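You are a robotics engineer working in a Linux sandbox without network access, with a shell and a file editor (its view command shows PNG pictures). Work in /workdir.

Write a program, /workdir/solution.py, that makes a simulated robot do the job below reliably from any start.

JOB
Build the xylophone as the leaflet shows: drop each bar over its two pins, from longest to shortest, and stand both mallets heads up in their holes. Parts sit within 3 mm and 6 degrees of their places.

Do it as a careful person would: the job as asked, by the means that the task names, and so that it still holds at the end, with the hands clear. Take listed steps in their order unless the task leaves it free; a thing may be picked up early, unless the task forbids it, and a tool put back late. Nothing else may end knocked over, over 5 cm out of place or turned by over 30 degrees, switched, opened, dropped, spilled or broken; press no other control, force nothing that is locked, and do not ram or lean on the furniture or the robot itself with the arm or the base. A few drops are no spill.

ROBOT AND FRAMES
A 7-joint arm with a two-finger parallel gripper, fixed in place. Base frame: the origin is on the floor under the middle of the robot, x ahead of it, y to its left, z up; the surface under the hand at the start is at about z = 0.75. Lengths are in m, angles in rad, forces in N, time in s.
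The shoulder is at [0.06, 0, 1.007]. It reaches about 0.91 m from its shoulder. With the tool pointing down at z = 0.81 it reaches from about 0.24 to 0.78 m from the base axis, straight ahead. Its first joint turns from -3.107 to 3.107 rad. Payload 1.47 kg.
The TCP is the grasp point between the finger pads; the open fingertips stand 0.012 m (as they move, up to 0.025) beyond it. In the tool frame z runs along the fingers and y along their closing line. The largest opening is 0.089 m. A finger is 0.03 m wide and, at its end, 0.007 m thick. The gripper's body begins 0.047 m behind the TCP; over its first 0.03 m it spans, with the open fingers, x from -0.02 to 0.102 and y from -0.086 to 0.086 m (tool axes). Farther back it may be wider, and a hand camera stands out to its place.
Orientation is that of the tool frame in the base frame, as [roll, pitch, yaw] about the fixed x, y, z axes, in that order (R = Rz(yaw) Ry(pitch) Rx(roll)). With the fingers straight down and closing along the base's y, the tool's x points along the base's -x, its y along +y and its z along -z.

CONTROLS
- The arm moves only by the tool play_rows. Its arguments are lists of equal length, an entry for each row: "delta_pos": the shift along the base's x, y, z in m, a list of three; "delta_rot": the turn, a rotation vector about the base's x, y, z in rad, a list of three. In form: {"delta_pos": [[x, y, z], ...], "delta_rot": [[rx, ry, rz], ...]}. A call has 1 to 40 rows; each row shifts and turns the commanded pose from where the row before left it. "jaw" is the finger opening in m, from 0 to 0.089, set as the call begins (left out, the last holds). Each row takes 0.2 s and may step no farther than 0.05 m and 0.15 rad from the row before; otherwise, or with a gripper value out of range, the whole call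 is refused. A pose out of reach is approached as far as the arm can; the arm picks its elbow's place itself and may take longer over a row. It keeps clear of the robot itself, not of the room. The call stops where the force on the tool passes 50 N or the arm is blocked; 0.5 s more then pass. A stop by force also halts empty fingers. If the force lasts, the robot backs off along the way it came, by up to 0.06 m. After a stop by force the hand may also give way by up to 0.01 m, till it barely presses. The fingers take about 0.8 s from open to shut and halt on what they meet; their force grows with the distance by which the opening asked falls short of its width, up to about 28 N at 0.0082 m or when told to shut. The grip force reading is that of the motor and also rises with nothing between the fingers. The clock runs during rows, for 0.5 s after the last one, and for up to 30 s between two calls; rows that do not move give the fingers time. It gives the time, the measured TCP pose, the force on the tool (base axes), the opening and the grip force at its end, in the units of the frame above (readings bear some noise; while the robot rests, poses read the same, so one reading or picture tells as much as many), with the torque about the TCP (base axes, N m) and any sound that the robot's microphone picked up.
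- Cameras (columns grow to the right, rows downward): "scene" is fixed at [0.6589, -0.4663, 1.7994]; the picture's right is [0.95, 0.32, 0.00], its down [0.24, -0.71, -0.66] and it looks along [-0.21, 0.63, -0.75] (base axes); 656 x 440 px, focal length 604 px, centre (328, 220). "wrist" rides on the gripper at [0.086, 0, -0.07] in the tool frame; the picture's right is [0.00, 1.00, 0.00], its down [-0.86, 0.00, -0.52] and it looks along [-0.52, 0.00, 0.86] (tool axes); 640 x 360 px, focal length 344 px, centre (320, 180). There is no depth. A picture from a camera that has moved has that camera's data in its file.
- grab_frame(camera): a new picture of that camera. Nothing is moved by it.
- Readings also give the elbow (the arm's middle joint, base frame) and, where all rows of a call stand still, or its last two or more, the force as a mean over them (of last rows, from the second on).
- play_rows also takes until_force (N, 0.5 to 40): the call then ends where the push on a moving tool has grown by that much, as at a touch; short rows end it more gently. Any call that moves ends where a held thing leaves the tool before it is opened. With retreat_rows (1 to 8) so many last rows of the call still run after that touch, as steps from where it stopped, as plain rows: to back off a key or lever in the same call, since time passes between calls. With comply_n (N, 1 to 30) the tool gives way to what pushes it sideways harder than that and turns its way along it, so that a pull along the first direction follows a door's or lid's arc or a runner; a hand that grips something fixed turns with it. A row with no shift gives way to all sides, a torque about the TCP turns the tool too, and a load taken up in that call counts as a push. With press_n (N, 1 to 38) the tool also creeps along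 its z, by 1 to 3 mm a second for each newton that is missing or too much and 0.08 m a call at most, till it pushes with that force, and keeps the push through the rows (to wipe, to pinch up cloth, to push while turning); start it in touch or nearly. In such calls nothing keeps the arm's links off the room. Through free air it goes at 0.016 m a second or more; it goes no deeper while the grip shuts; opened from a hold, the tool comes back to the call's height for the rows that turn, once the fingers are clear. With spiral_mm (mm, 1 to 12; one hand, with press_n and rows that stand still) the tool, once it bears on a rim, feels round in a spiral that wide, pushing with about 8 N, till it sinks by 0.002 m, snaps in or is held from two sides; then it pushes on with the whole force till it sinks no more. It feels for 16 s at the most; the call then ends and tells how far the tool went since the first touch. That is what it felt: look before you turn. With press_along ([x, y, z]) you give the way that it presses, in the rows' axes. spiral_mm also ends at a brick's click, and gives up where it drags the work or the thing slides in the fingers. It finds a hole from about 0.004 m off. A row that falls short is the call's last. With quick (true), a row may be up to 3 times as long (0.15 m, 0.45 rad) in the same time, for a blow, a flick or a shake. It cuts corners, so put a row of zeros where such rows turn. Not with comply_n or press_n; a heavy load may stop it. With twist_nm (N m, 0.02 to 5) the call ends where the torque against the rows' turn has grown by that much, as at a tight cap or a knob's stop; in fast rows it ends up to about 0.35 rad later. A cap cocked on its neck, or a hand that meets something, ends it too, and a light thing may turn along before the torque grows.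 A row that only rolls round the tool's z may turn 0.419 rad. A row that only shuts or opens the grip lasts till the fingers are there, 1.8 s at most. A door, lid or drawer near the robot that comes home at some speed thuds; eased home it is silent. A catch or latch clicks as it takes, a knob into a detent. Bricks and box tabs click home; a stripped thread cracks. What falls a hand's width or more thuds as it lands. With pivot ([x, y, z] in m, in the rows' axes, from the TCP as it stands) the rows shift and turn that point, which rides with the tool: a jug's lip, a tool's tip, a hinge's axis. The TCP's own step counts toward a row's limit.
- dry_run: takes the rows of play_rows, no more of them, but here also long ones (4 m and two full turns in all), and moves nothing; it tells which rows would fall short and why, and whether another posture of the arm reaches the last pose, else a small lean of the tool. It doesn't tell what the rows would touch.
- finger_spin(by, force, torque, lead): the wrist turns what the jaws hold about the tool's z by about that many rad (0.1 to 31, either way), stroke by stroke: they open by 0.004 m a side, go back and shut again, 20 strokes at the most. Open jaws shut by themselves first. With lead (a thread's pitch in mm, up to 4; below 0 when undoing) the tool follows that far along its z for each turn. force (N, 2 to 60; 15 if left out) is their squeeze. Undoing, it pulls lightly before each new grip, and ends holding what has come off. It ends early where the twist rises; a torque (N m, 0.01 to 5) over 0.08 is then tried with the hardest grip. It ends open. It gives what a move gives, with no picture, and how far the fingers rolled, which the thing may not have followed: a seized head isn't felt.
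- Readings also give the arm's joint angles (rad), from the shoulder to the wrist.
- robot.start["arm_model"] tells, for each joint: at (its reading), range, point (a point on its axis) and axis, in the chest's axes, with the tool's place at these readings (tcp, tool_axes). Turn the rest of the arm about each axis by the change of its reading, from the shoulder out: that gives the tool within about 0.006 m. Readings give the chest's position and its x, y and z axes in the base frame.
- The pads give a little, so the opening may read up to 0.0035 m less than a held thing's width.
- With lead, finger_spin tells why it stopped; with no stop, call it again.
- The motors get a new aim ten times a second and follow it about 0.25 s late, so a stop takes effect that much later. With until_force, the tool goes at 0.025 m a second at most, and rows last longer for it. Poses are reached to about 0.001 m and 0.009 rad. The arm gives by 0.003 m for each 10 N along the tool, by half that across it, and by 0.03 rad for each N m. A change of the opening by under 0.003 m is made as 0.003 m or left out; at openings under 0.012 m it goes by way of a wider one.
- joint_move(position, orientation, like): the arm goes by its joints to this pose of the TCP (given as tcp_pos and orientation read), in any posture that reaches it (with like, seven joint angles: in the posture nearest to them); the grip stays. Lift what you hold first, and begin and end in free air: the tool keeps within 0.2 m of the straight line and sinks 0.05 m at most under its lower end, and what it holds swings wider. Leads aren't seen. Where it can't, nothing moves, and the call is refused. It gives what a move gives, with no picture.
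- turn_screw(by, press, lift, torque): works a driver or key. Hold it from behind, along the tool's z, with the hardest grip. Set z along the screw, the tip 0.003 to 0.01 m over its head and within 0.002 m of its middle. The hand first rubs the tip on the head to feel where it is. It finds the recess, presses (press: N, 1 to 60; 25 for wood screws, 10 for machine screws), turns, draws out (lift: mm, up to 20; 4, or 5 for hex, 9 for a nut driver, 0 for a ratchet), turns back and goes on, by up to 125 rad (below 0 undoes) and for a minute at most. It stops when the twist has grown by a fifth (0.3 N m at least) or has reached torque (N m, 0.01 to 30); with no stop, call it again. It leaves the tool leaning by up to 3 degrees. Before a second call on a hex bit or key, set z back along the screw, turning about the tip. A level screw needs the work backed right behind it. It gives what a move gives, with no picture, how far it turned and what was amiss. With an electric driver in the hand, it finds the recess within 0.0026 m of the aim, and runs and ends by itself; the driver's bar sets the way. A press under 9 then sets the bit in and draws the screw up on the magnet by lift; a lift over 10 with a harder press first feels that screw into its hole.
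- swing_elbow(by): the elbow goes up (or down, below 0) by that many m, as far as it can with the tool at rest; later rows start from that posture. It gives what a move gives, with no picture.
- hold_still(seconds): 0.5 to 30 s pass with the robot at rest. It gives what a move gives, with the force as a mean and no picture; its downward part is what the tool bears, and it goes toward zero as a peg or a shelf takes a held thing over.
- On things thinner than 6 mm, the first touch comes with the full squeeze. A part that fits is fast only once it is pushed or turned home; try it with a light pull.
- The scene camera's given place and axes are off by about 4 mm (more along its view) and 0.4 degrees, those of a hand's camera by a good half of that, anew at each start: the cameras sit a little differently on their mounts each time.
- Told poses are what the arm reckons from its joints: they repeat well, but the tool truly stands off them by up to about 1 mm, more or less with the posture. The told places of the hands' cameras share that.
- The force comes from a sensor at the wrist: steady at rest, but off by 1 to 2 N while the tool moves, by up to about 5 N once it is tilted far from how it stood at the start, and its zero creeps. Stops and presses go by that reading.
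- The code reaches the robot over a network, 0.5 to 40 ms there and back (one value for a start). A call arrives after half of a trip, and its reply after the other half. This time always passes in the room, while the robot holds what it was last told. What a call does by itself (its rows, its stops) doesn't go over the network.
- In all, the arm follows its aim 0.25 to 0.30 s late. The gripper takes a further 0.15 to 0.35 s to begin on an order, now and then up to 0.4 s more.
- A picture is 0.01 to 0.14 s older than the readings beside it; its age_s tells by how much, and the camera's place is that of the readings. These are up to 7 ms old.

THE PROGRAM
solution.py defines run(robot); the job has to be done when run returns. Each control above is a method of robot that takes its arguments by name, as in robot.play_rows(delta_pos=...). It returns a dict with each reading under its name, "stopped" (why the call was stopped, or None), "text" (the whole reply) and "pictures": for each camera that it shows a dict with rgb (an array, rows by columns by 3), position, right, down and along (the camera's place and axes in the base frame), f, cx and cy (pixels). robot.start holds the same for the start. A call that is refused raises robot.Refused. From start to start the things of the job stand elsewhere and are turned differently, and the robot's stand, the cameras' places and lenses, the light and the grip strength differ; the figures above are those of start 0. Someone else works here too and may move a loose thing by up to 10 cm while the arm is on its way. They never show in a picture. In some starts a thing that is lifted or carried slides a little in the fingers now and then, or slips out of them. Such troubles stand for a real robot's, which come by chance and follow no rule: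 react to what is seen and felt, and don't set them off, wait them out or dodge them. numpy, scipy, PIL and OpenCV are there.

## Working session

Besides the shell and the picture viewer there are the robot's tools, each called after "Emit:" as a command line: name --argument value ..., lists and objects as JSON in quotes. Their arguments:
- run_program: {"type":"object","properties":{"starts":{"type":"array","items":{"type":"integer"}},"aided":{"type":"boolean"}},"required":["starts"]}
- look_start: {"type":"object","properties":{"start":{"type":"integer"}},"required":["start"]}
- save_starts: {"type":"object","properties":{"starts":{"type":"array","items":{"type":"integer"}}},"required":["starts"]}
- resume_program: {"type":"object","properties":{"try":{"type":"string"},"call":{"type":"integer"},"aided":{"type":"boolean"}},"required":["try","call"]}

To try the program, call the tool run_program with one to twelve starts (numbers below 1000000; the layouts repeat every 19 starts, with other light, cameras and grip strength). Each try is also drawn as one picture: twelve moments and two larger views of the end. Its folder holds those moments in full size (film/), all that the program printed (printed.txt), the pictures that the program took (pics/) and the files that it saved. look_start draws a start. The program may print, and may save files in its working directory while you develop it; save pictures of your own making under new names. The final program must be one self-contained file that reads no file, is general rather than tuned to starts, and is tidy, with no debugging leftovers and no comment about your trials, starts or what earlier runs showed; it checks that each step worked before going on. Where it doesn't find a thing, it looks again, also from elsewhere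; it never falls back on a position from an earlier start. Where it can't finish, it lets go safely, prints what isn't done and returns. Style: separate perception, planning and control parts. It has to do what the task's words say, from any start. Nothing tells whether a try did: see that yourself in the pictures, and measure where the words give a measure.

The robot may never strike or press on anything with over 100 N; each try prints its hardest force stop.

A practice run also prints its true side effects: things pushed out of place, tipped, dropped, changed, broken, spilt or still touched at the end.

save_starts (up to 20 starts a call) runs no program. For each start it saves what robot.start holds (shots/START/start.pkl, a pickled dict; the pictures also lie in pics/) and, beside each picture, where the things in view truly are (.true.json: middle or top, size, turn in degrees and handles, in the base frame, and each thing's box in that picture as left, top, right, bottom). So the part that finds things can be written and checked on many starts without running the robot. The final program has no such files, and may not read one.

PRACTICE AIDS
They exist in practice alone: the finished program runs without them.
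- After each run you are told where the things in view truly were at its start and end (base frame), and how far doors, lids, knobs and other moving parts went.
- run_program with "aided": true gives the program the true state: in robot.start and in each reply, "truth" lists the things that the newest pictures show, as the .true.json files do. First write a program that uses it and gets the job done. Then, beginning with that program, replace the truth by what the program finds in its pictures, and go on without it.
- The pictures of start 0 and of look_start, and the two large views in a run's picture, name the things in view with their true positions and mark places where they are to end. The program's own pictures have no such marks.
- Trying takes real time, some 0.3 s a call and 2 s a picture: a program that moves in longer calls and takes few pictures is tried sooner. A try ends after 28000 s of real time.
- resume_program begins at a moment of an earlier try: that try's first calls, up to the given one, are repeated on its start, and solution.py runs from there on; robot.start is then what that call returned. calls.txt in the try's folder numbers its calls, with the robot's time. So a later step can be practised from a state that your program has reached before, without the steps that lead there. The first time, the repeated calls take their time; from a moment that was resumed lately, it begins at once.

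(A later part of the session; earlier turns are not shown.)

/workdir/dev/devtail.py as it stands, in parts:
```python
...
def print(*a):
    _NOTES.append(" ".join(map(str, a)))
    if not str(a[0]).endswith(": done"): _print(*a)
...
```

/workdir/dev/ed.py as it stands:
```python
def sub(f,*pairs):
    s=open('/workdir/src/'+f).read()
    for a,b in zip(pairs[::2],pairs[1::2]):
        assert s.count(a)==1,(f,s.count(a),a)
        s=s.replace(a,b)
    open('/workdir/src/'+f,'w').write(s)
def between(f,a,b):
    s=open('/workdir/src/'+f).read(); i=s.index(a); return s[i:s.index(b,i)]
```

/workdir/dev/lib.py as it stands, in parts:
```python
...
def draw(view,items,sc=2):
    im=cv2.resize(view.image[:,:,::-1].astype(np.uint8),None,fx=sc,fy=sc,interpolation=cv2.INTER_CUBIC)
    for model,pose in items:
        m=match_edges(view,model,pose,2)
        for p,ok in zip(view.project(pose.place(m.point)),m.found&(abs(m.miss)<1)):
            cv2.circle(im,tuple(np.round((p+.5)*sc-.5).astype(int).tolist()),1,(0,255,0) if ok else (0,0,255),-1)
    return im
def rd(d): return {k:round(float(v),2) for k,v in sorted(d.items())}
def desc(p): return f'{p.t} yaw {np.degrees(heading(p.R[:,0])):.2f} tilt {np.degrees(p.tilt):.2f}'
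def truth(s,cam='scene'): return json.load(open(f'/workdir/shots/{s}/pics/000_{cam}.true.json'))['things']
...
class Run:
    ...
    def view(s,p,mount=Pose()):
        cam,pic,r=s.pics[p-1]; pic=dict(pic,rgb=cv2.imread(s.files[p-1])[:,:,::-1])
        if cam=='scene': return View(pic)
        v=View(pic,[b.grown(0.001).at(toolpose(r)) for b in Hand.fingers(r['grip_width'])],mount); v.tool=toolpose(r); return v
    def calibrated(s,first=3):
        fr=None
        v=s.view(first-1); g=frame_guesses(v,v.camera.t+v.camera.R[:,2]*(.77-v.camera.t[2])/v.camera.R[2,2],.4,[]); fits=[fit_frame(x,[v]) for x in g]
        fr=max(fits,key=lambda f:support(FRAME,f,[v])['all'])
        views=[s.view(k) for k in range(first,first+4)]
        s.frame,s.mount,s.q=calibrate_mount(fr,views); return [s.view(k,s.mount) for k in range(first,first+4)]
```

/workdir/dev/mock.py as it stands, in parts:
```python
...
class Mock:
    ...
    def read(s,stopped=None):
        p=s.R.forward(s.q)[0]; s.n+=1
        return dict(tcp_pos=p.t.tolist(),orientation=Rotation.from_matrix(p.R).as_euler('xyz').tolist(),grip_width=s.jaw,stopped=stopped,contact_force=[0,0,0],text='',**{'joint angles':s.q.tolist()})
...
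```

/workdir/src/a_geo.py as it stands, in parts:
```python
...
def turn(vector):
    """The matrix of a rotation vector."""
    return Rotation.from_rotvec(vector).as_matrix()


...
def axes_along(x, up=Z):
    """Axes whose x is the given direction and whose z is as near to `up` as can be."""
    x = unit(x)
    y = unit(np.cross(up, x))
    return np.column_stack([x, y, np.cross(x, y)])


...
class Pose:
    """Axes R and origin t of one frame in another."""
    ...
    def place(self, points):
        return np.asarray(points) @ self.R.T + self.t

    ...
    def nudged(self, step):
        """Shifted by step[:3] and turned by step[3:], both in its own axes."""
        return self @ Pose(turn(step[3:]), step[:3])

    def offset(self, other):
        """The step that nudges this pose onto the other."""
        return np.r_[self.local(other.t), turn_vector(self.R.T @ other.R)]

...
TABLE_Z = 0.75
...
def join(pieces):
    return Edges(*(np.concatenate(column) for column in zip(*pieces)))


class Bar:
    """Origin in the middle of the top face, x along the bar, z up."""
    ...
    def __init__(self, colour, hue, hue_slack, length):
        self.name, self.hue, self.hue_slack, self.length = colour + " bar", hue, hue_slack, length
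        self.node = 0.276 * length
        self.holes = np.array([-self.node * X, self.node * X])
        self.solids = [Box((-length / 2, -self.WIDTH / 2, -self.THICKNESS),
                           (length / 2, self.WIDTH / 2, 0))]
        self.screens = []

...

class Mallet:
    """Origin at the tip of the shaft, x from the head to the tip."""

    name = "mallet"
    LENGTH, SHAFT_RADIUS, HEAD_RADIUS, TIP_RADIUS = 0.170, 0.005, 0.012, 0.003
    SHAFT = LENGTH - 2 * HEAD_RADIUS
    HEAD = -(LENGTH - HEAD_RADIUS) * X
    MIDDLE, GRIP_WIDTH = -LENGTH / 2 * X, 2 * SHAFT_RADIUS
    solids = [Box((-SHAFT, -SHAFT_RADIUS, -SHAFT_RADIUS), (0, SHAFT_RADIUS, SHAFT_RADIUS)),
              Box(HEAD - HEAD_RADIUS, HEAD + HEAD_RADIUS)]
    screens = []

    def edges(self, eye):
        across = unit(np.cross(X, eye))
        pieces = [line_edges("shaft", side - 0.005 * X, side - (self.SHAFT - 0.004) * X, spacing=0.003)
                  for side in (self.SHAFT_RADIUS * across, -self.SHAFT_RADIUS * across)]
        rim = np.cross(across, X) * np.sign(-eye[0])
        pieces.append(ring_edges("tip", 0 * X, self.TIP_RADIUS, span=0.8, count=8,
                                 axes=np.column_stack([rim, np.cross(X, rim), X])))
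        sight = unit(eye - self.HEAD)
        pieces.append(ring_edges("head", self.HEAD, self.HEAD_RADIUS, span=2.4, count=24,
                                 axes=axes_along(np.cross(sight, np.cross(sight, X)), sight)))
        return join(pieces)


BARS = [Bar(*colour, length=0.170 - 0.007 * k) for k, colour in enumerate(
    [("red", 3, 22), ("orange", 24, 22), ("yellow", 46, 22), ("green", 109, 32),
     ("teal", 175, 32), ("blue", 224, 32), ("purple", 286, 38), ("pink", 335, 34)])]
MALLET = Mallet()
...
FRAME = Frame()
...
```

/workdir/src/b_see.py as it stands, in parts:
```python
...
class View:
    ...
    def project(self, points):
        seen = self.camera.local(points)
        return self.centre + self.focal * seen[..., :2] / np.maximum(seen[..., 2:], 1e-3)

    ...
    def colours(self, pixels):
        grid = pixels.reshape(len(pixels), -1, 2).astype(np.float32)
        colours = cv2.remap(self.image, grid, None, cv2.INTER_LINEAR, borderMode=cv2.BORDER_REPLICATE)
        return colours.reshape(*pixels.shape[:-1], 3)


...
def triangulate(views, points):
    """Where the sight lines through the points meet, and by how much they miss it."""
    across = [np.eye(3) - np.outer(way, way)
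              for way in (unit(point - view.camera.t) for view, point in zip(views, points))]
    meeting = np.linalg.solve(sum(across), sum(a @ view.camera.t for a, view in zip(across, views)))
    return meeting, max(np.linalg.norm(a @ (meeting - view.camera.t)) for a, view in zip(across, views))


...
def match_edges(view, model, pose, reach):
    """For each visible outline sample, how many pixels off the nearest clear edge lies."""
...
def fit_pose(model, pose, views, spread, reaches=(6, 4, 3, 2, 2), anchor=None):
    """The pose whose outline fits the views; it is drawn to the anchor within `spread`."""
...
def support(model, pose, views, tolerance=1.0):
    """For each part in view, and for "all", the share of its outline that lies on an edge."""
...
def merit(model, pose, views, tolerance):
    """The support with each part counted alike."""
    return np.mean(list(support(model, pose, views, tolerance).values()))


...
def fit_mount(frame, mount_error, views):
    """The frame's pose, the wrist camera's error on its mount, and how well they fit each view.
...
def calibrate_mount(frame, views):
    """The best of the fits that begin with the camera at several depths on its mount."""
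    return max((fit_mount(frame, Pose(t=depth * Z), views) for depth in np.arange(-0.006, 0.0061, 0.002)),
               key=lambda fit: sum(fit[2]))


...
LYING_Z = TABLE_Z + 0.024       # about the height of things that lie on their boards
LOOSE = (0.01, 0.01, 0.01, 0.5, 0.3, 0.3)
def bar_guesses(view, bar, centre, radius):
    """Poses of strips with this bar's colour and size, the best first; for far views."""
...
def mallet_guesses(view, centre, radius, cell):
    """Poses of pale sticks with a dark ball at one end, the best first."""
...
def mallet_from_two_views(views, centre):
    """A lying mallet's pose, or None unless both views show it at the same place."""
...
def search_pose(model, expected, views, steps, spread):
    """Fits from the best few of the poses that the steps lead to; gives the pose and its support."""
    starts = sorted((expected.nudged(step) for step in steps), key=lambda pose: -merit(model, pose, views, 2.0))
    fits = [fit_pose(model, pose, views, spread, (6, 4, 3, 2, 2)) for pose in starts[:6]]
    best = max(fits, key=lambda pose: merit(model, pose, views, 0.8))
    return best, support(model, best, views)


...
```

```bash
cd /workdir && cat > /tmp/a.py <<'E'
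exec(open('/workdir/dev/lib.py').read())
r=Run('017_start1019'); vs=r.calibrated(); print(r.q)
p=Pose(axes_along(turn(np.radians(136.2)*Z)[:,0]+np.array([0,0,0.012])),(-0.0766,0.5824,0.7754))
ims=[]
for k in (80,82):
    v=r.view(k,r.mount); q=fit_pose(MALLET,p,[v],(0.002, 0.002, 0.0005, 0.01, 0.01, 0.02), (5, 4, 3, 2))
    m=match_edges(v,MALLET,q,2); print(rd(support(MALLET,q,[v])), np.round(m.miss[m.part=='shaft'],1), m.found[m.part=='shaft'].mean())
    ims.append(draw(v,[(MALLET,q)],1.5))
r2=Run('017_start4022'); vs=r2.calibrated(); print(r2.q)
fr=r2.frame
views=[r2.view(k) for k in range(3,7)]; fr,mo,q=calibrate_mount(fr,views)
for v in (views[0],views[3]): ims.append(draw(v,[(FRAME,fr)],1.5)); print(rd(support(FRAME,fr,[v],.7)))
cv2.imwrite('/tmp/m.png',np.vstack([np.hstack(ims[:2]),np.hstack(ims[2:])]))
E
python3 /tmp/a.py
```

```text
[0.751269035532995, 0.9027237354085603, 0.8366533864541833, 0.7955182072829131]
{'all': 0.7, 'head': 0.79, 'shaft': 0.66, 'tip': 0.88} [-0.  -0.   0.   0.1  0.1  0.   0.1  0.1 -0.6 -0.6 -0.3  0.1  0.1  0.1  0.1  0.   0.   0.1  0.1  0.1  0.1  0.1  0.1  0.   0.1  0.1  0.1  0.1  0.1  0.1  0.1  0.   0.1
  0.1  0.1  0.1  0.2  0.1  0.   0.2  0.  -0.4 -0.2 -0.1  0.  -2.  -2.2 -1.8 -0.4 -0.6 -0.8 -0.5 -0.3 -1.6 -1.6  0.2 -1.8 -1.8 -1.8 -1.8 -1.8 -1.8 -1.8 -1.8 -1.8 -1.8
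 -1.8 -0.3 -1.8 -1.8 -1.8 -1.8 -1.8 -1.8 -1.8 -1.8 -0.3 -1.8 -1.8 -1.8 -0.3 -0.3 -0.5 -0.8 -0.6  0.1 -1.5 -1.6 -2.1 -1.8] 0.7111111111111111
{'all': 0.88, 'shaft': 0.88, 'tip': 0.88} [-0.   0.  -0.1 -0.   0.3  0.   0.2  0.1 -0.8 -0.2 -0.2 -0.1 -0.2  0.3  0.3  0.2  0.2  0.2  0.1  0.2  0.2  0.3  0.3  0.3  0.1  0.2  0.1  0.1  0.1  0.3  0.3  0.3  0.4
  0.2  0.2  0.2  0.3  0.3  0.4  0.5  0.2  0.  -0.   0.4  0.4 -2.  -1.8 -2.  -2.2 -1.8 -0.1 -0.2 -0.4 -0.1 -0.2 -0.1 -0.2 -0.4 -0.2 -1.8 -1.8 -0.3 -0.3  0.  -0.2 -0.6
  0.1 -0.4 -0.2 -0.3 -0.4 -1.3 -0.4 -1.8 -1.8  0.7 -1.8 -0.3 -0.4 -0.3 -0.4 -0.3 -0.3 -0.4 -0.3 -0.4 -0.4 -0.4 -0.3  0.3] 0.8888888888888888
[0.6859296482412061, 0.8620689655172413, 0.8575268817204301, 0.4383561643835616]
{'all': 0.49, 'block': 0.64, 'felt': 0.24, 'pin': 0.74, 'plate': 0.97, 'socket': 0.3}
{'all': 0.45, 'felt': 0.48, 'pin': 0.3, 'plate': 0.95}
```

View /tmp/m.png

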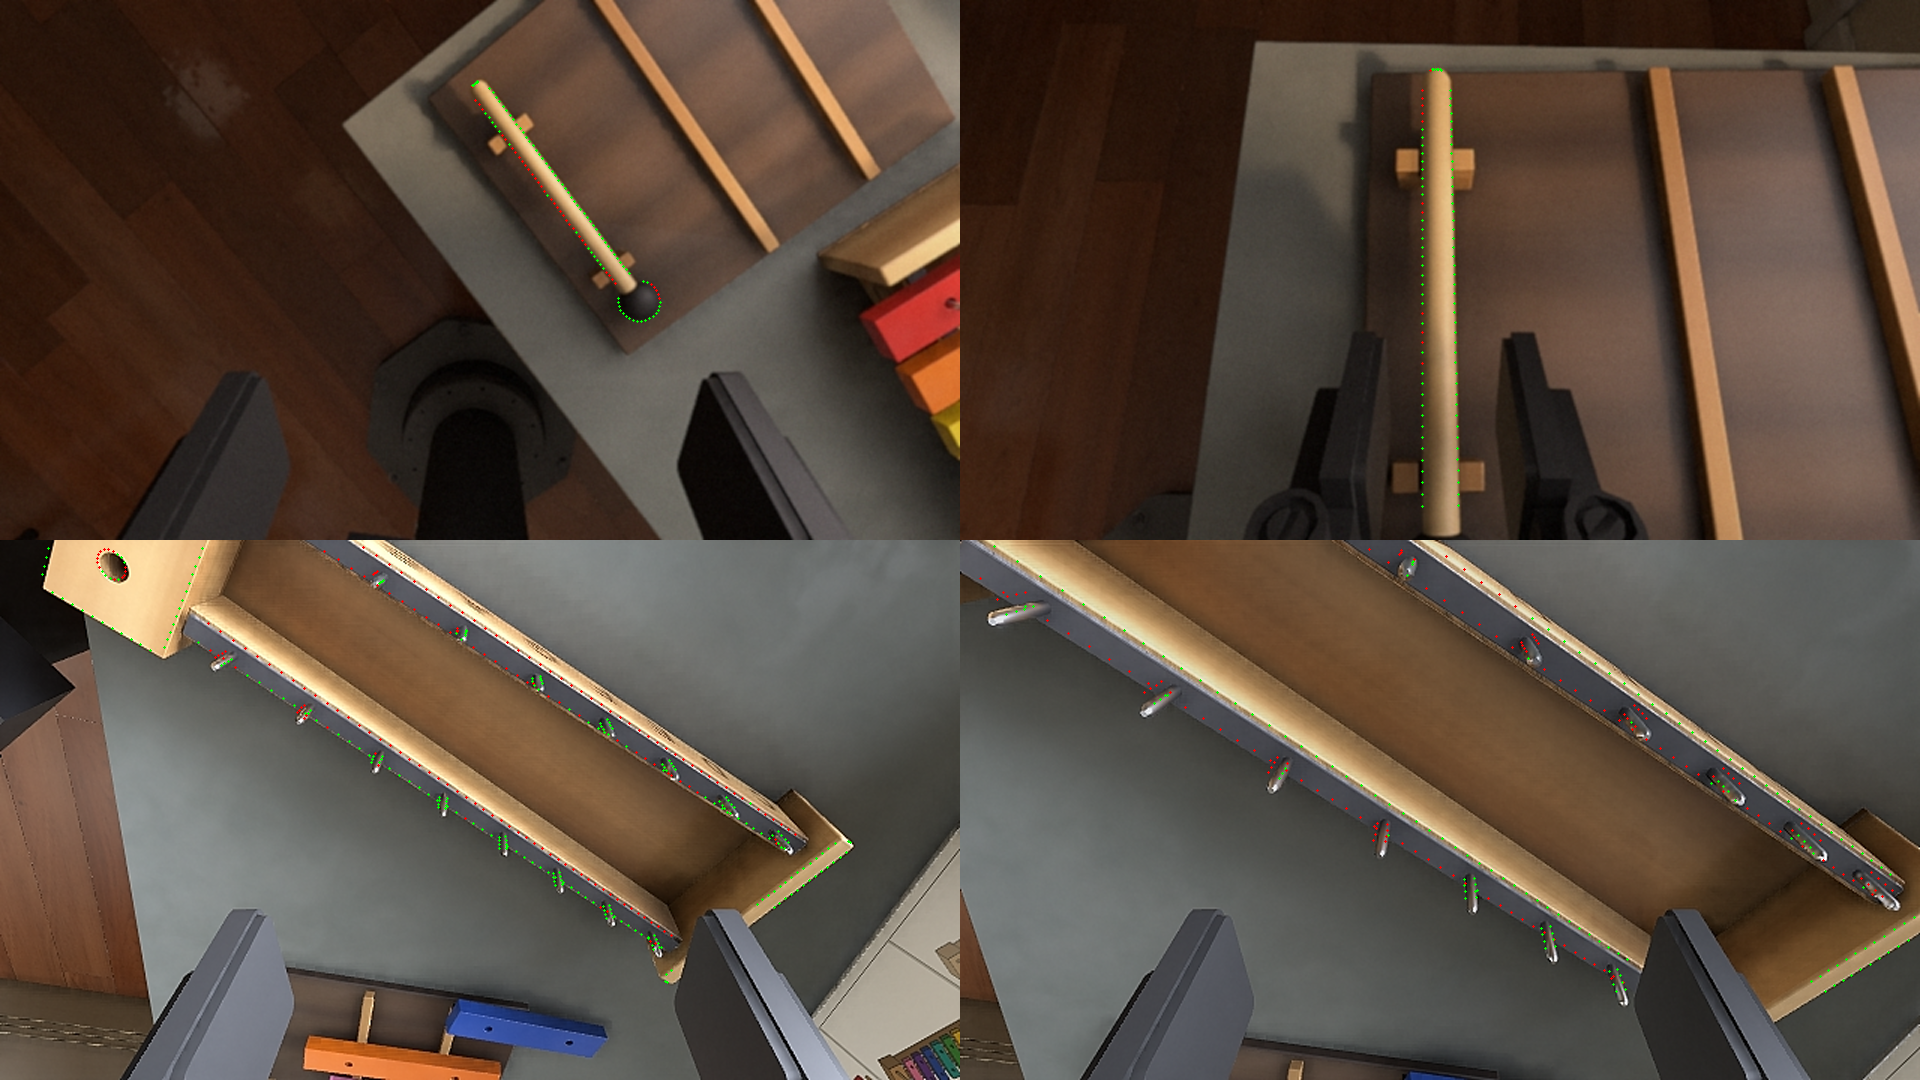

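```bash
cd /workdir && cat > /tmp/a.py <<'E'
exec(open('/workdir/dev/lib.py').read())
r2=Run('017_start4022'); vs=r2.calibrated(); print(r2.q)
fr=r2.frame
views=[r2.view(k) for k in range(3,7)]
for d in np.arange(-0.006, 0.0061, 0.002):
    f,mo,q=fit_mount(fr,Pose(t=d*Z),views); print(round(d,3),Pose().offset(mo)*1000,np.round(q,2))
f,mo,q=fit_mount(fr,r2.mount,views)
ims=[]
for v in (views[0],views[3]): ims.append(draw(v,[(FRAME,f)],1.5)); print(rd(support(FRAME,f,[v],.7)),rd(support(FRAME,f,[v],1.2)))
cv2.imwrite('/tmp/m.png',np.hstack(ims))
E
python3 /tmp/a.py; grep -h calibrated runs/01[4-7]*/notes.txt | sed 's/.*deg//' | awk '{print $4,$5,$6,$7}' | tr '\n' ' '
```

```text
[0.6859296482412061, 0.8620689655172413, 0.8575268817204301, 0.4383561643835616]
-0.006 [-2.1581 -0.5908 -2.6781  1.599   4.2258  1.3229] [0.64 0.64 0.73 0.58]
-0.004 [-0.956  -1.7205 -0.9901  0.2259 -1.44   -0.1804] [0.71 0.85 0.87 0.72]
-0.002 [-0.9937 -1.7331 -0.9473  0.2164 -1.3383 -0.01  ] [0.71 0.85 0.87 0.72]
0.0 [-1.0354 -1.6997 -0.905   0.2981 -1.1583  0.0183] [0.7  0.85 0.88 0.72]
0.002 [-0.8972 -1.3712 -0.9825  1.0248 -1.6444 -0.8816] [0.7  0.86 0.86 0.49]
0.004 [-0.3651 -0.5006 -0.4811  2.8304 -3.4237 -1.5179] [0.72 0.85 0.78 0.46]
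0.006 [-0.5489 -0.5875  0.4846  1.3806 -2.2707 -0.8187] [0.51 0.84 0.68 0.39]
{'all': 0.75, 'block': 1.0, 'felt': 0.64, 'pin': 0.77, 'plate': 0.94, 'socket': 1.0} {'all': 0.89, 'block': 1.0, 'felt': 0.83, 'pin': 0.91, 'plate': 1.0, 'socket': 1.0}
{'all': 0.67, 'felt': 0.61, 'pin': 0.7, 'plate': 0.96} {'all': 0.77, 'felt': 0.65, 'pin': 0.91, 'plate': 1.0}
[0.9093, 0.8797, 0.8842, 0.9107] [0.8778, 0.8397, 0.743, 0.7966] [0.7339, 0.8946, 0.7747, 0.6655] [0.8619, 0.8776, 0.9222, 0.747] [0.7811, 0.8539, 0.8245, 0.7552] [0.9042, 0.9055, 0.9144, 0.9137] [0.8828, 0.8979, 0.9376, 0.9094] [0.7423, 0.8778, 0.779, 0.6237] [0.8466, 0.832, 0.8371, 0.75] [0.7239, 0.7763, 0.6554, 0.7727] [0.6462, 0.7395, 0.7113, 0.6884] [0.7151, 0.7879, 0.6648, 0.6451] [0.7335, 0.7557, 0.6938, 0.7301] [0.8833, 0.899, 0.9261, 0.7416] [0.9118, 0.8409, 0.8329, 0.8924] [0.8835, 0.8223, 0.8555, 0.7552] [0.8544, 0.9088, 0.874, 0.8316] [0.8966, 0.8346, 0.8202, 0.7816] [0.9162, 0.8689, 0.8891, 0.9077] [0.8789, 0.8908, 0.9415, 0.8584] [0.9408, 0.8249, 0.7815, 0.8] [0.7983, 0.816, 0.6808, 0.724] [0.7746, 0.7549, 0.6742, 0.727] [0.868, 0.849, 0.7784, 0.8488] [0.6859, 0.8652, 0.8548, 0.4315] [0.7207, 0.8652, 0.8794, 0.4811] [0.8483, 0.8812, 0.858, 0.9006] [0.8789, 0.8295, 0.711, 0.7932] [0.8427, 0.9082, 0.8263, 0.7789] [0.8883, 0.9154, 0.8775, 0.7817] [0.9162, 0.8852, 0.8201, 0.861] 
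```

View /tmp/m.png

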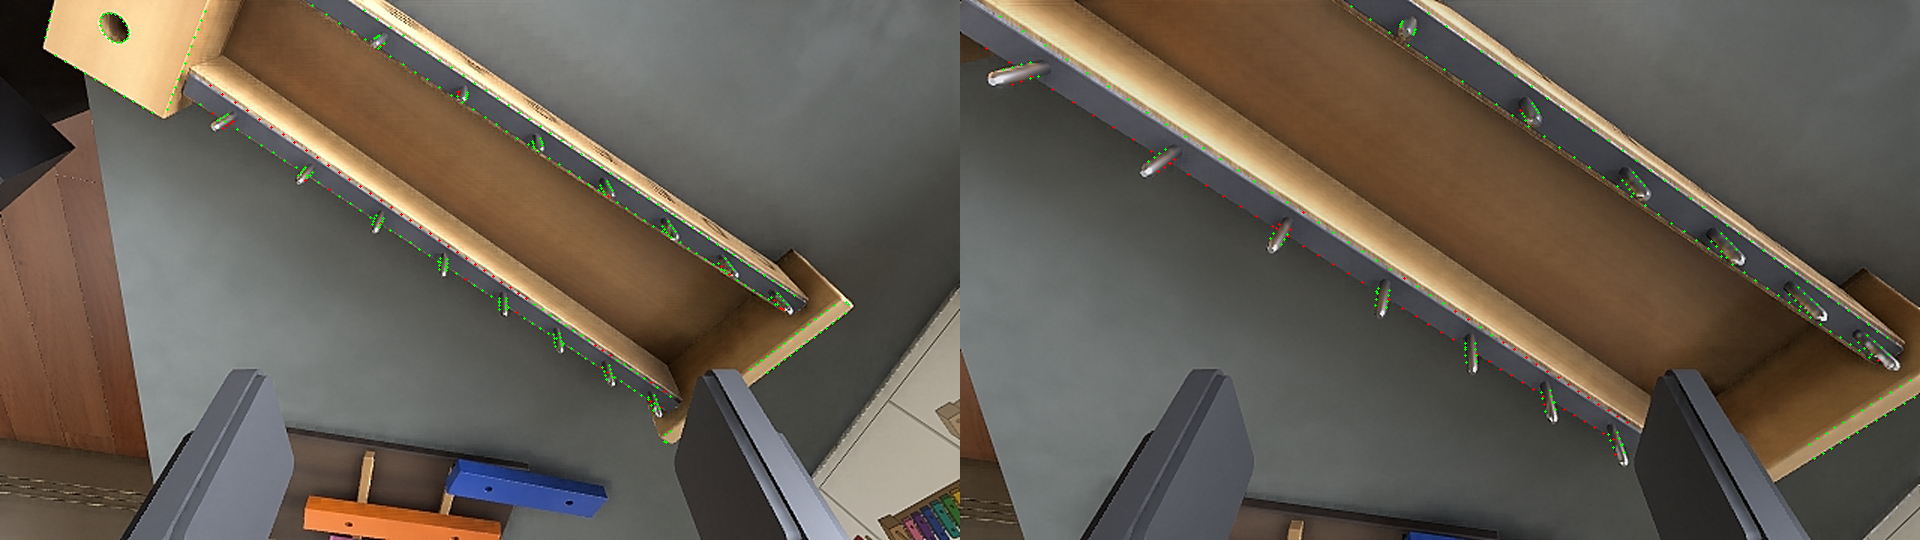

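```bash
cd /workdir && cat > /tmp/e.py <<'E'
exec(open('/workdir/dev/ed.py').read())
sub('b_see.py','''    return max((fit_mount(frame, Pose(t=depth * Z), views) for depth in np.arange(-0.006, 0.0061, 0.002)),
               key=lambda fit: sum(fit[2]))
''','''    best = fit_mount(frame, Pose(), views)
    for depth in (-0.002, 0.002, -0.004, 0.004, -0.006, 0.006, 0.0):
        best = max(best, fit_mount(best[0], Pose(t=depth * Z), views), key=lambda fit: sum(fit[2]))
    return best
''')
E
python3 /tmp/e.py; nproc
cat > dev/t_mal.py <<'E'
exec(open('/workdir/dev/lib.py').read())
import multiprocessing as mp
def one(d):
    name=os.path.basename(d); out=[]
    r=Run(name); r.calibrated(); s=int(name.split('start')[1])
    for l in open(d+'/notes.txt'):
        m=re.search(r'/p(\d+) measure mallet \[(\S+), (\S+), (\S+)\] (\S+) (.*)',l)
        if m:
            p=int(m[1]); c=np.array([float(m[i]) for i in (2,3,4)]); vs=[r.view(k,r.mount) for k in (p-1,p)]
            q=mallet_from_two_views(vs,c)
            row=f'{name} p{p} was {m[6][:4]} now {q is not None} '
            for v in vs:
                g=mallet_guesses(v,c,.2,.002)[:1]
                if g:
                    f=fit_pose(MALLET,g[0],[v],(0.01, 0.01, 0.003, 1e-4, 0.04, 0.3), (7, 5, 4, 3, 2, 2)); a=support(MALLET,f,[v],1.3); b=support(MALLET,f,[v],2.)
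                    row+='| '+' '.join(f'{k[:2]} {a.get(k,0):.2f}/{b.get(k,0):.2f}' for k in ('shaft','head','tip'))
                    if min(b.get('shaft',0)/.6,b.get('head',0)/.42,a.get('shaft',0)/.6,a.get('head',0)/.42)<1.2: row+='*'
            if '*' in row or q is None: out.append(row)
    return name,np.round(r.q,2),out
if __name__=='__main__':
    with mp.Pool(4) as P:
        for name,q,out in P.imap(one,sorted(glob.glob('/workdir/runs/01[457]_*'))):
            if min(q)<.66: print(name,q)
            for o in out: print(o)
E
OMP_NUM_THREADS=1 timeout 570 python3 dev/t_mal.py
```

```text
2
015_start15 [0.73 0.78 0.65 0.76]
015_start16 [0.77 0.63 0.8  0.79]
015_start16 p72 was [0.4 now True | sh 1.00/1.00 he 0.96/0.96 ti 1.00/1.00| sh 0.77/0.95 he 0.00/0.00 ti 1.00/1.00*
017_start1019 p79 was [-0. now False | sh 0.51/1.00 he 0.67/0.67 ti 1.00/1.00*| sh 0.98/1.00 he 0.79/0.79 ti 1.00/1.00
017_start1019 p81 was None now True | sh 0.67/0.71 he 0.79/0.79 ti 0.88/1.00*| sh 0.90/1.00 he 0.75/0.75 ti 1.00/1.00
017_start1019 p85 was None now True | sh 0.70/0.97 he 0.79/0.79 ti 1.00/1.00*| sh 0.98/1.00 he 0.71/0.71 ti 1.00/1.00
017_start1019 p89 was [-0. now False | sh 0.54/1.00 he 0.88/0.88 ti 1.00/1.00*| sh 0.98/1.00 he 0.75/0.75 ti 1.00/1.00
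017_start1019 p91 was None now True | sh 0.68/0.73 he 0.79/0.79 ti 0.88/1.00*| sh 0.86/1.00 he 0.71/0.71 ti 1.00/1.00
017_start2020 p87 was None now False | sh 1.00/1.00 he 0.50/0.54 ti 1.00/1.00*| sh 1.00/1.00 he 0.42/0.42 ti 1.00/1.00*
017_start2020 p90 was [0.0 now True | sh 1.00/1.00 he 0.46/0.46 ti 1.00/1.00*| sh 1.00/1.00 he 0.54/0.54 ti 1.00/1.00
017_start2020 p92 was [0.0 now True | sh 1.00/1.00 he 0.46/0.50 ti 1.00/1.00*| sh 1.00/1.00 he 0.67/0.67 ti 1.00/1.00
017_start5023 p86 was None now False | sh 0.73/0.90 he 0.54/0.58 ti 1.00/1.00| sh 0.69/0.83 he 0.29/0.42 ti 1.00/1.00*
```

```bash
cd /workdir && cat > dev/t_malfp.py <<'E'
exec(open('/workdir/dev/lib.py').read())
for d in sorted(glob.glob('/workdir/runs/01[3457]_*'))+['/workdir/runs/016_start9','/workdir/runs/016_start7']:
    name=os.path.basename(d); r=Run(name); r.calibrated(); s=int(name.split('start')[1])
    T=[np.array(t['centre']) for t in truth(s%19) if t['name']=='mallet']
    ps=[p for p,(c,_,rr) in enumerate(r.pics,1) if c=='wrist' and rr['tcp_pos'][2]>.96 and rr['grip_width']>.08]
    for p in ps[-24::2]:
        v=r.view(p,r.mount); c=v.camera.t+v.camera.R[:,2]*(LYING_Z-v.camera.t[2])/v.camera.R[2,2]
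        for g in mallet_guesses(v,c,.25,.002):
            f=fit_pose(MALLET,g,[v],(0.01, 0.01, 0.003, 1e-4, 0.04, 0.3), (7, 5, 4, 3, 2, 2)); b=support(MALLET,f,[v],2.)
            head = f.place(MALLET.HEAD) + 0.005 * np.array([X, -X, Y, -Y, Z]); shaft = f.place(np.linspace(-0.01 * X, -0.13 * X, 9))
            dark,pale=(np.median(v.colours(v.project(q)).sum(-1)) for q in (head,shaft))
            true=min([np.linalg.norm((f.place(MALLET.MIDDLE)-t)[:2]) for t in T]+[1])<.008
            print(name,p,int(true),*(round(b.get(k,-1),2) for k in ('shaft','head','tip')),round(dark/pale,2),*np.round(f.place(MALLET.MIDDLE)[:2],3),flush=True)
E
OMP_NUM_THREADS=1 nohup python3 dev/t_malfp.py > /tmp/malfp.txt 2>&1 &
cd /workdir && cat > /tmp/a.py <<'E'
exec(open('/workdir/dev/lib.py').read())
for s,bar,ps,c in ((5,BARS[1],(39,40,44,45),(.472,.344)),(7,BARS[7],(90,91,93),(.475,.315)),(9,BARS[1],(24,25,26,27,28),(.453,.298))):
    r=Run(f'016_start{s}'); r.calibrated()
    for p in ps:
        v=r.view(p,r.mount); t=time.time()
        print(s,p,[desc(g) for g in bar_guesses(v,bar,np.r_[c,LYING_Z]+(.05,.05,0),.3)],round(time.time()-t,2))
E
python3 /tmp/a.py
```

```text
5 39 ['[0.47  0.334 0.774] yaw 37.50 tilt 0.00', '[0.366 0.386 0.774] yaw 90.00 tilt 0.00', '[0.366 0.486 0.774] yaw 90.00 tilt 0.00'] 0.06
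5 40 ['[0.466 0.342 0.774] yaw 30.00 tilt 0.00', '[0.362 0.39  0.774] yaw 90.00 tilt 0.00', '[0.53  0.374 0.774] yaw 30.00 tilt 0.00'] 0.05
5 44 ['[0.366 0.386 0.774] yaw 90.00 tilt 0.00', '[0.47  0.33  0.774] yaw 37.50 tilt 0.00', '[0.362 0.486 0.774] yaw 90.00 tilt 0.00'] 0.06
5 45 ['[0.466 0.342 0.774] yaw 30.00 tilt 0.00', '[0.362 0.39  0.774] yaw 90.00 tilt 0.00', '[0.526 0.378 0.774] yaw 37.50 tilt 0.00'] 0.05
7 90 ['[0.449 0.297 0.774] yaw 37.50 tilt 0.00', '[0.505 0.337 0.774] yaw 37.50 tilt 0.00'] 0.05
7 91 ['[0.481 0.317 0.774] yaw 30.00 tilt 0.00', '[0.537 0.357 0.774] yaw 37.50 tilt 0.00', '[0.425 0.277 0.774] yaw 37.50 tilt 0.00'] 0.06
7 93 ['[0.477 0.321 0.774] yaw 30.00 tilt 0.00', '[0.533 0.361 0.774] yaw 37.50 tilt 0.00', '[0.449 0.533 0.774] yaw 150.00 tilt 0.00'] 0.06
9 24 ['[0.447 0.3   0.774] yaw 90.00 tilt 0.00', '[0.299 0.404 0.774] yaw 37.50 tilt 0.00', '[0.455 0.368 0.774] yaw 82.50 tilt 0.00'] 0.07
9 25 ['[0.451 0.304 0.774] yaw 90.00 tilt 0.00', '[0.447 0.236 0.774] yaw 90.00 tilt 0.00', '[0.359 0.452 0.774] yaw 37.50 tilt 0.00'] 0.05
9 26 ['[0.451 0.304 0.774] yaw 90.00 tilt 0.00', '[0.363 0.452 0.774] yaw 30.00 tilt 0.00', '[0.447 0.236 0.774] yaw 90.00 tilt 0.00'] 0.06
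9 27 ['[0.447 0.304 0.774] yaw 90.00 tilt 0.00', '[0.443 0.236 0.774] yaw 90.00 tilt 0.00', '[0.455 0.372 0.774] yaw 82.50 tilt 0.00'] 0.05
9 28 ['[0.451 0.304 0.774] yaw 90.00 tilt 0.00', '[0.447 0.236 0.774] yaw 90.00 tilt 0.00', '[0.315 0.42  0.774] yaw 37.50 tilt 0.00'] 0.06
```

```bash
cd /workdir && cat > /tmp/e.py <<'E'
exec(open('/workdir/dev/ed.py').read())
sub('a_geo.py','''        self.name, self.hue, self.hue_slack, self.length = colour + " bar", hue, hue_slack, length
''','''        self.colour, self.hue, self.hue_slack, self.length = colour, hue, hue_slack, length
        self.name = colour + " bar"
''','''class Mallet:
''','''class BarOnEdge(Bar):
    """A bar that stands on a narrow side, so that its holes don't show from above."""

    WIDTH, THICKNESS, GRIP_WIDTH = Bar.THICKNESS, Bar.WIDTH, Bar.THICKNESS

    def __init__(self, bar):
        super().__init__(bar.colour, bar.hue, bar.hue_slack, bar.length)
        self.holes = []


class Mallet:
''')
E
python3 /tmp/e.py
cat > /tmp/a.py <<'E'
exec(open('/workdir/dev/lib.py').read())
def by_outline(views,centre,bar,verbose=False):
    res=[]
    for pair in itertools.product(*(bar_guesses(v,bar,centre,.15)[:2] for v in views)):
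        middle,miss=triangulate(views,[g.t for g in pair])
        if miss>.006 or not TABLE_Z-.02<middle[2]<TABLE_Z+.1: continue
        for model in (BarOnEdge(bar),bar):
            start=Pose(pair[0].R,middle+model.THICKNESS/2*Z)
            fits=[]
            for up,pitch,roll in itertools.product((-.012,0,.012),(-.3,0,.3),(-.4,0,.4)):
                p=start.nudged(np.r_[0,0,up,roll,pitch,0])
                p=fit_pose(model,p,views,LOOSE,(10,8,6,4,3,2,2)); fits.append((merit(model,p,views,1.0),p))
            fits.sort(key=lambda f:-f[0])
            res.append((fits[0][0],model,fits[0][1]))
            if verbose: print('   ',type(model).__name__,middle,round(miss,4),np.round([f[0] for f in fits[:8]],2),desc(fits[0][1]),rd(support(model,fits[0][1],views)))
    return max(res,key=lambda r:r[0],default=None)
ims=[]
for s,bar,ps,c in ((5,BARS[1],((39,40),(44,45)),(.472,.344)),(7,BARS[7],((90,93),(91,93)),(.475,.315)),(9,BARS[1],((25,26),(27,28)),(.453,.298))):
    r=Run(f'016_start{s}'); r.calibrated()
    for p in ps:
        vs=[r.view(k,r.mount) for k in p]; t=time.time(); print(s,p)
        b=by_outline(vs,np.r_[c,LYING_Z],bar,True); print(round(time.time()-t,1))
        for v in vs:
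            im=draw(v,[b[1:]],3); u=(v.project(b[2].t)*3).astype(int); im=cv2.copyMakeBorder(im,240,240,240,240,0); ims.append(im[u[1]:u[1]+480,u[0]:u[0]+480])
cv2.imwrite('/tmp/m.png',np.vstack([np.hstack(ims[i:i+4]) for i in (0,4,8)]))
E
OMP_NUM_THREADS=1 python3 /tmp/a.py
```

```text
5 (39, 40)
    BarOnEdge [0.4702 0.3396 0.805 ] 0.0009 [0.56 0.51 0.49 0.49 0.47 0.46 0.46 0.44] [0.4729 0.3411 0.7986] yaw 32.66 tilt 16.30 {'all': 0.53, 'end': 0.62, 'side': 0.52}
    Bar [0.4702 0.3396 0.805 ] 0.0009 [0.41 0.39 0.38 0.38 0.38 0.36 0.34 0.32] [0.4726 0.3399 0.8034] yaw 33.34 tilt 50.44 {'all': 0.47, 'end': 0.33, 'hole': 0.31, 'side': 0.54}
    BarOnEdge [0.371  0.3864 0.7944] 0.0002 [0.69 0.58 0.53 0.5  0.47 0.45 0.44 0.43] [0.356  0.3926 0.7902] yaw 90.91 tilt 53.33 {'all': 0.66, 'end': 0.75, 'side': 0.65}
    Bar [0.371  0.3864 0.7944] 0.0002 [0.48 0.47 0.44 0.42 0.42 0.4  0.39 0.38] [0.3662 0.3903 0.8044] yaw 88.66 tilt 27.39 {'all': 0.49, 'end': 0.54, 'hole': 0.31, 'side': 0.57}
2.2
5 (44, 45)
    BarOnEdge [0.3706 0.3865 0.7943] 0.0002 [0.55 0.53 0.53 0.51 0.5  0.5  0.5  0.49] [0.365  0.3947 0.8093] yaw 92.84 tilt 24.88 {'all': 0.58, 'end': 0.5, 'side': 0.58}
    Bar [0.3706 0.3865 0.7943] 0.0002 [0.47 0.46 0.45 0.45 0.44 0.43 0.43 0.42] [0.3671 0.3908 0.7838] yaw 91.94 tilt 13.39 {'all': 0.55, 'end': 0.29, 'hole': 0.35, 'side': 0.69}
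    BarOnEdge [0.4701 0.3386 0.8148] 0.0021 [0.47 0.47 0.47 0.44 0.44 0.43 0.43 0.4 ] [0.4724 0.3444 0.8206] yaw 34.18 tilt 16.75 {'all': 0.46, 'end': 0.5, 'side': 0.46}
    Bar [0.4701 0.3386 0.8148] 0.0021 [0.37 0.35 0.34 0.33 0.32 0.3  0.27 0.27] [0.4691 0.341  0.7912] yaw 34.16 tilt 12.72 {'all': 0.36, 'end': 0.38, 'hole': 0.36, 'side': 0.36}
2.2
7 (90, 93)
0.1Traceback (most recent call last):
  File "/tmp/a.py", line 24, in <module>
    im=draw(v,[b[1:]],3); u=(v.project(b[2].t)*3).astype(int); im=cv2.copyMakeBorder(im,240,240,240,240,0); ims.append(im[u[1]:u[1]+480,u[0]:u[0]+480])
               ~^^^^
TypeError: 'NoneType' object is not subscriptable
```

View /tmp/m.png

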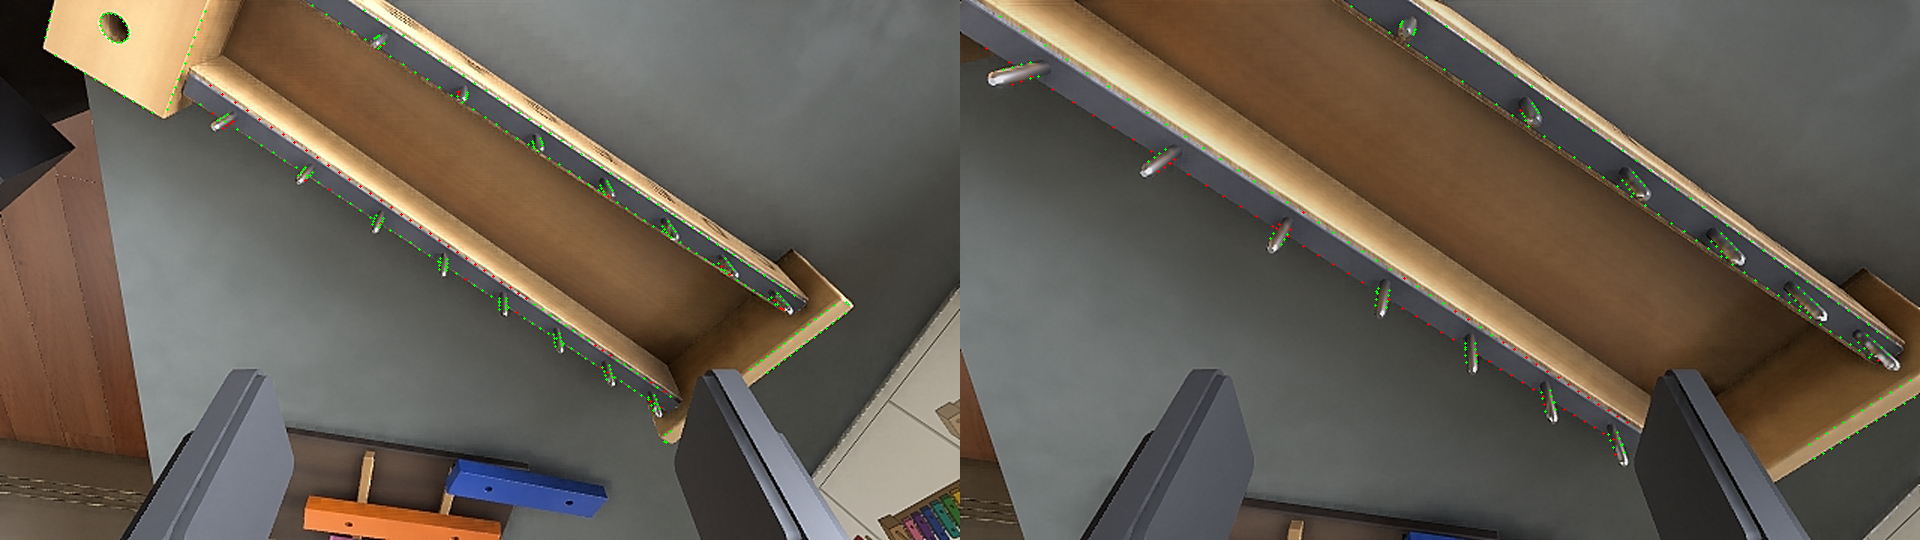

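```bash
cd /workdir && cat > /tmp/a.py <<'E'
exec(open('/workdir/dev/lib.py').read())
ims=[]
for s,bar,ps,c,yaw in ((5,BARS[1],((39,40),),(.472,.344,.798),33),(7,BARS[7],((90,93),),(.475,.315,.764),31),(9,BARS[1],((25,26),),(.453,.298,.764),90)):
    r=Run(f'016_start{s}'); r.calibrated(); model=BarOnEdge(bar)
    for p in ps:
        vs=[r.view(k,r.mount) for k in p]; t=time.time(); print(s,p)
        c0=Pose(turn(np.radians(yaw)*Z),c)
        starts=[c0.nudged(np.r_[0,0,0,0,0,y]).nudged(np.r_[0,0,0,0,pi,0]).nudged(np.r_[0,0,0,ro,0,0]).nudged(np.r_[0,0,.014,0,0,0]) for y in (-.04,0,.04) for pi in np.arange(-.6,.61,.1) for ro in np.arange(-.8,.81,.1)]
        starts.sort(key=lambda q:-merit(model,q,vs,2.)); print(len(starts),time.time()-t)
        fits=[fit_pose(model,q,vs,LOOSE,(4,3,2,2)) for q in starts[:10]]; b=max(fits,key=lambda q:merit(model,q,vs,1.))
        print(desc(b),np.degrees(np.arcsin(b.R[2,:2])),rd(support(model,b,vs)),[round(merit(model,q,vs,1.),2) for q in fits])
        for v in vs:
            im=draw(v,[(model,b)],3); u=(v.project(b.t)*3).astype(int); im=cv2.copyMakeBorder(im,300,300,300,300,0); ims.append(im[u[1]:u[1]+600,u[0]:u[0]+600])
cv2.imwrite('/tmp/m.png',np.vstack([np.hstack(ims[i::2]) for i in (0,1)]))
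E
OMP_NUM_THREADS=1 python3 /tmp/a.py
```

```text
5 (39, 40)
663 1.1251871585845947
[0.4722 0.3553 0.8069] yaw 30.06 tilt 45.12 [-24.7605 -34.8596] {'all': 1.0, 'end': 1.0, 'side': 1.0} [1.0, 1.0, 1.0, 1.0, 1.0, 1.0, 1.0, 1.0, 1.0, 1.0]
7 (90, 93)
663 0.9671056270599365
[0.4737 0.3146 0.7772] yaw 31.99 tilt 2.01 [ 1.6613 -1.1383] {'all': 0.99, 'end': 0.88, 'side': 0.99} [0.89, 0.9, 0.89, 0.93, 0.89, 0.95, 0.92, 0.89, 0.83, 0.89]
9 (25, 26)
663 1.13364577293396
[0.4528 0.2987 0.7753] yaw 85.33 tilt 0.76 [0.7394 0.18  ] {'all': 0.98, 'end': 0.88, 'side': 0.98} [0.89, 0.95, 0.86, 0.82, 0.86, 0.75, 0.73, 0.77, 0.94, 0.94]
```

View /tmp/m.png

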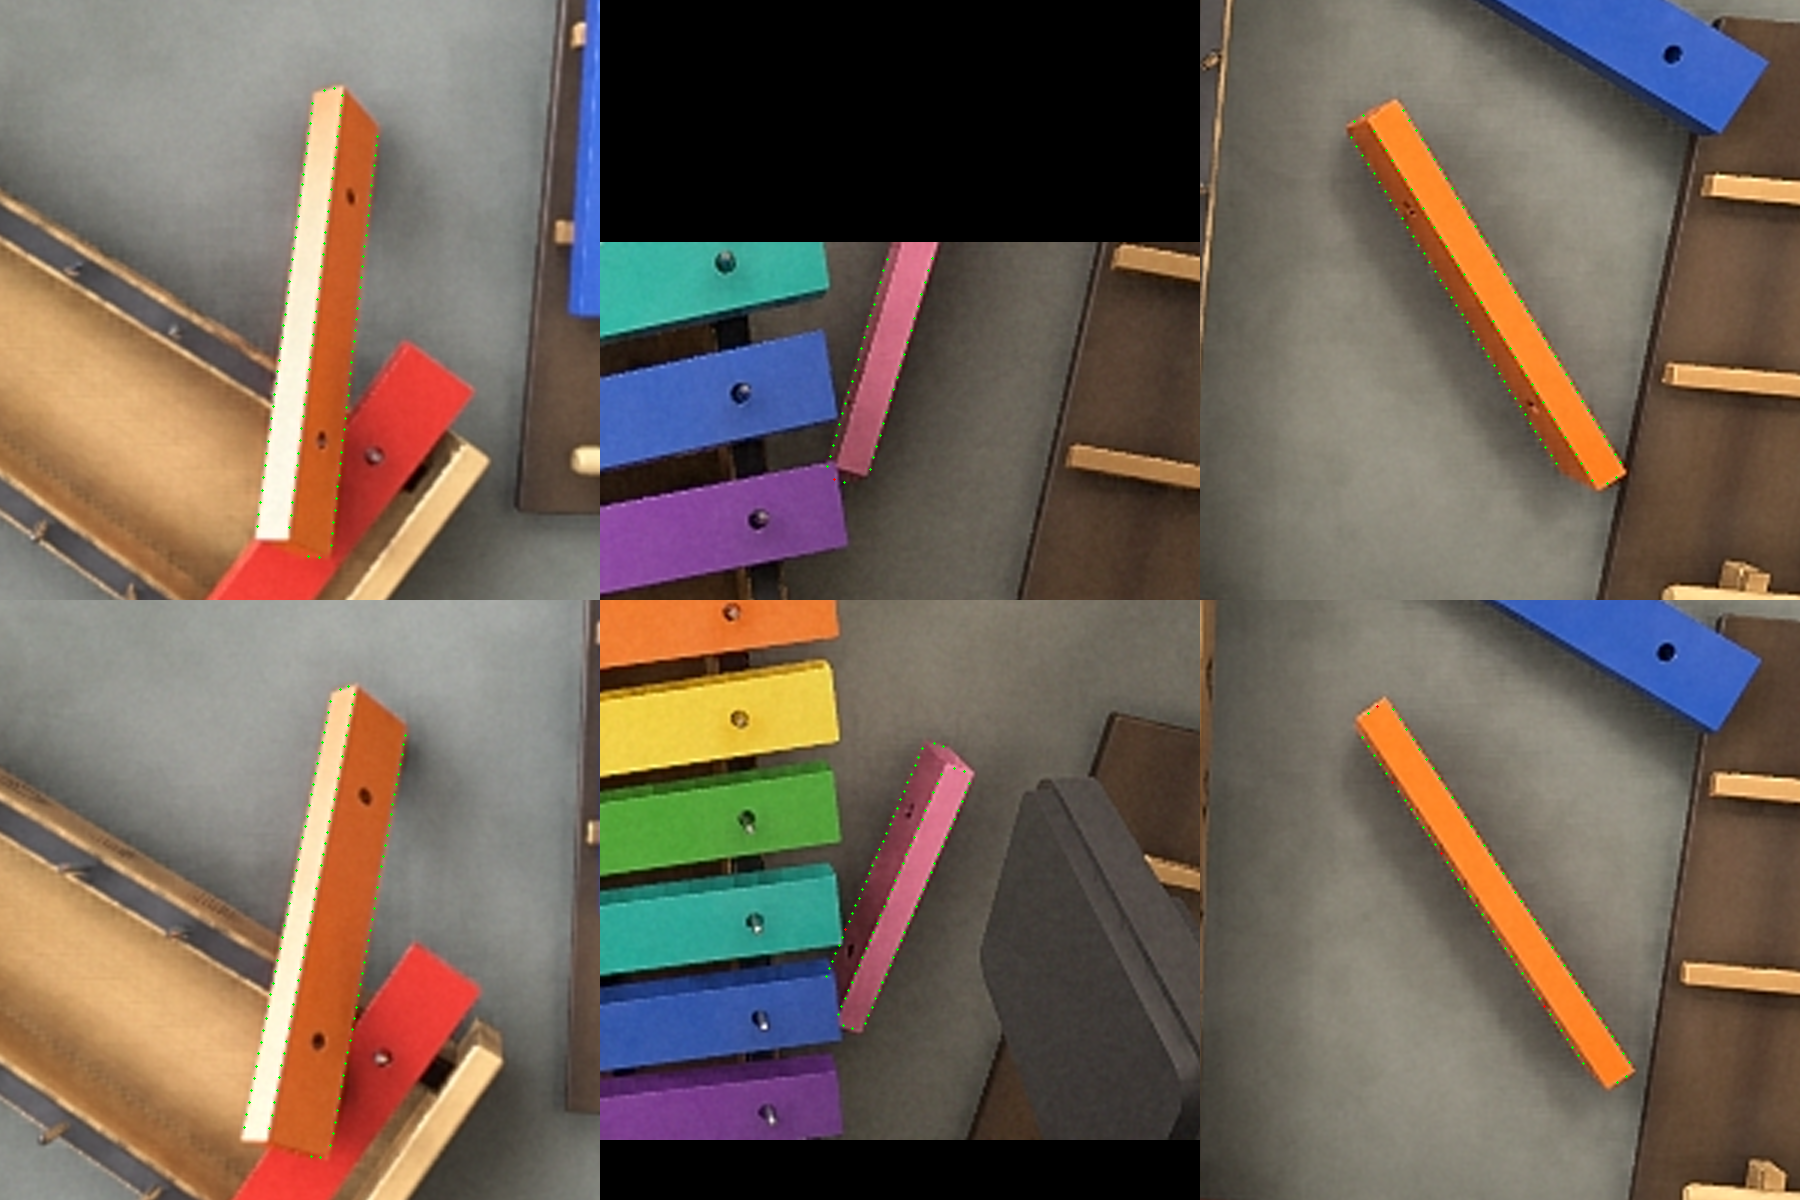

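```bash
cd /workdir && cat > /tmp/a.py <<'E'
exec(open('/workdir/dev/lib.py').read())
def roam(model,pose,views,seed,n,spread):
    random=np.random.default_rng(seed); best=pose; share=0
    for k in range(n):
        steps=random.normal(size=(40,6))*spread*(1 if k%2 else .4)
        cand,sh=search_pose(model,best,views,steps,LOOSE); m=merit(model,cand,views,1.)
        if m>share: best,share=cand,m
        if sh['all']>.93 and m>.85: break
    return best,support(model,best,views)['all'],k
for s,bar,ps,c in ((5,BARS[1],((39,40),(44,45)),(.472,.344)),(7,BARS[7],((91,93),),(.475,.315)),(9,BARS[1],((25,26),(27,28)),(.453,.298))):
    r=Run(f'016_start{s}'); r.calibrated(); model=BarOnEdge(bar)
    for p in ps:
        views=[r.view(k,r.mount) for k in p]
        for pair in itertools.product(*(bar_guesses(v,bar,np.r_[c,LYING_Z],.15)[:2] for v in views)):
            middle,miss=triangulate(views,[g.t for g in pair])
            if miss>.006 or not TABLE_Z-.02<middle[2]<TABLE_Z+.1: continue
            t=time.time()
            res=[roam(model,Pose(pair[0].R,middle+.014*Z),views,seed,16,np.array([.004,.004,.008,.4,.25,.06])) for seed in range(6)]
            print(s,p,middle,[(round(x[1],2),x[2]) for x in res],round((time.time()-t)/6,1))
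E
OMP_NUM_THREADS=1 python3 /tmp/a.py
```

```text
5 (39, 40) [0.4702 0.3396 0.805 ] [(0.82, 15), (1.0, 10), (0.81, 15), (1.0, 11), (0.82, 15), (1.0, 9)] 1.9
5 (39, 40) [0.371  0.3864 0.7944] [(0.94, 14), (0.95, 3), (0.94, 3), (0.98, 6), (0.81, 15), (0.98, 6)] 1.2
5 (44, 45) [0.3706 0.3865 0.7943] [(0.96, 12), (0.8, 15), (0.76, 15), (0.98, 5), (0.9, 7), (0.79, 15)] 1.7
5 (44, 45) [0.4701 0.3386 0.8148] [(0.82, 15), (1.0, 15), (0.71, 15), (1.0, 11), (0.82, 15), (1.0, 9)] 1.8
7 (91, 93) [0.4779 0.3187 0.7691] [(0.99, 0), (0.98, 0), (0.99, 0), (0.99, 0), (0.99, 0), (0.99, 0)] 0.1
7 (91, 93) [0.5346 0.3591 0.7691] [(0.65, 15), (0.65, 15), (0.48, 15), (0.56, 15), (0.66, 15), (0.65, 15)] 1.9
9 (25, 26) [0.451 0.304 0.774] [(0.98, 0), (0.98, 0), (0.99, 0), (0.98, 1), (0.99, 0), (0.98, 0)] 0.1
9 (27, 28) [0.4537 0.3011 0.7611] [(1.0, 0), (1.0, 0), (1.0, 0), (1.0, 0), (1.0, 0), (1.0, 0)] 0.1
9 (27, 28) [0.4618 0.3715 0.7616] [(0.75, 15), (0.72, 15), (0.76, 15), (0.71, 15), (0.76, 15), (0.75, 15)] 1.9
```

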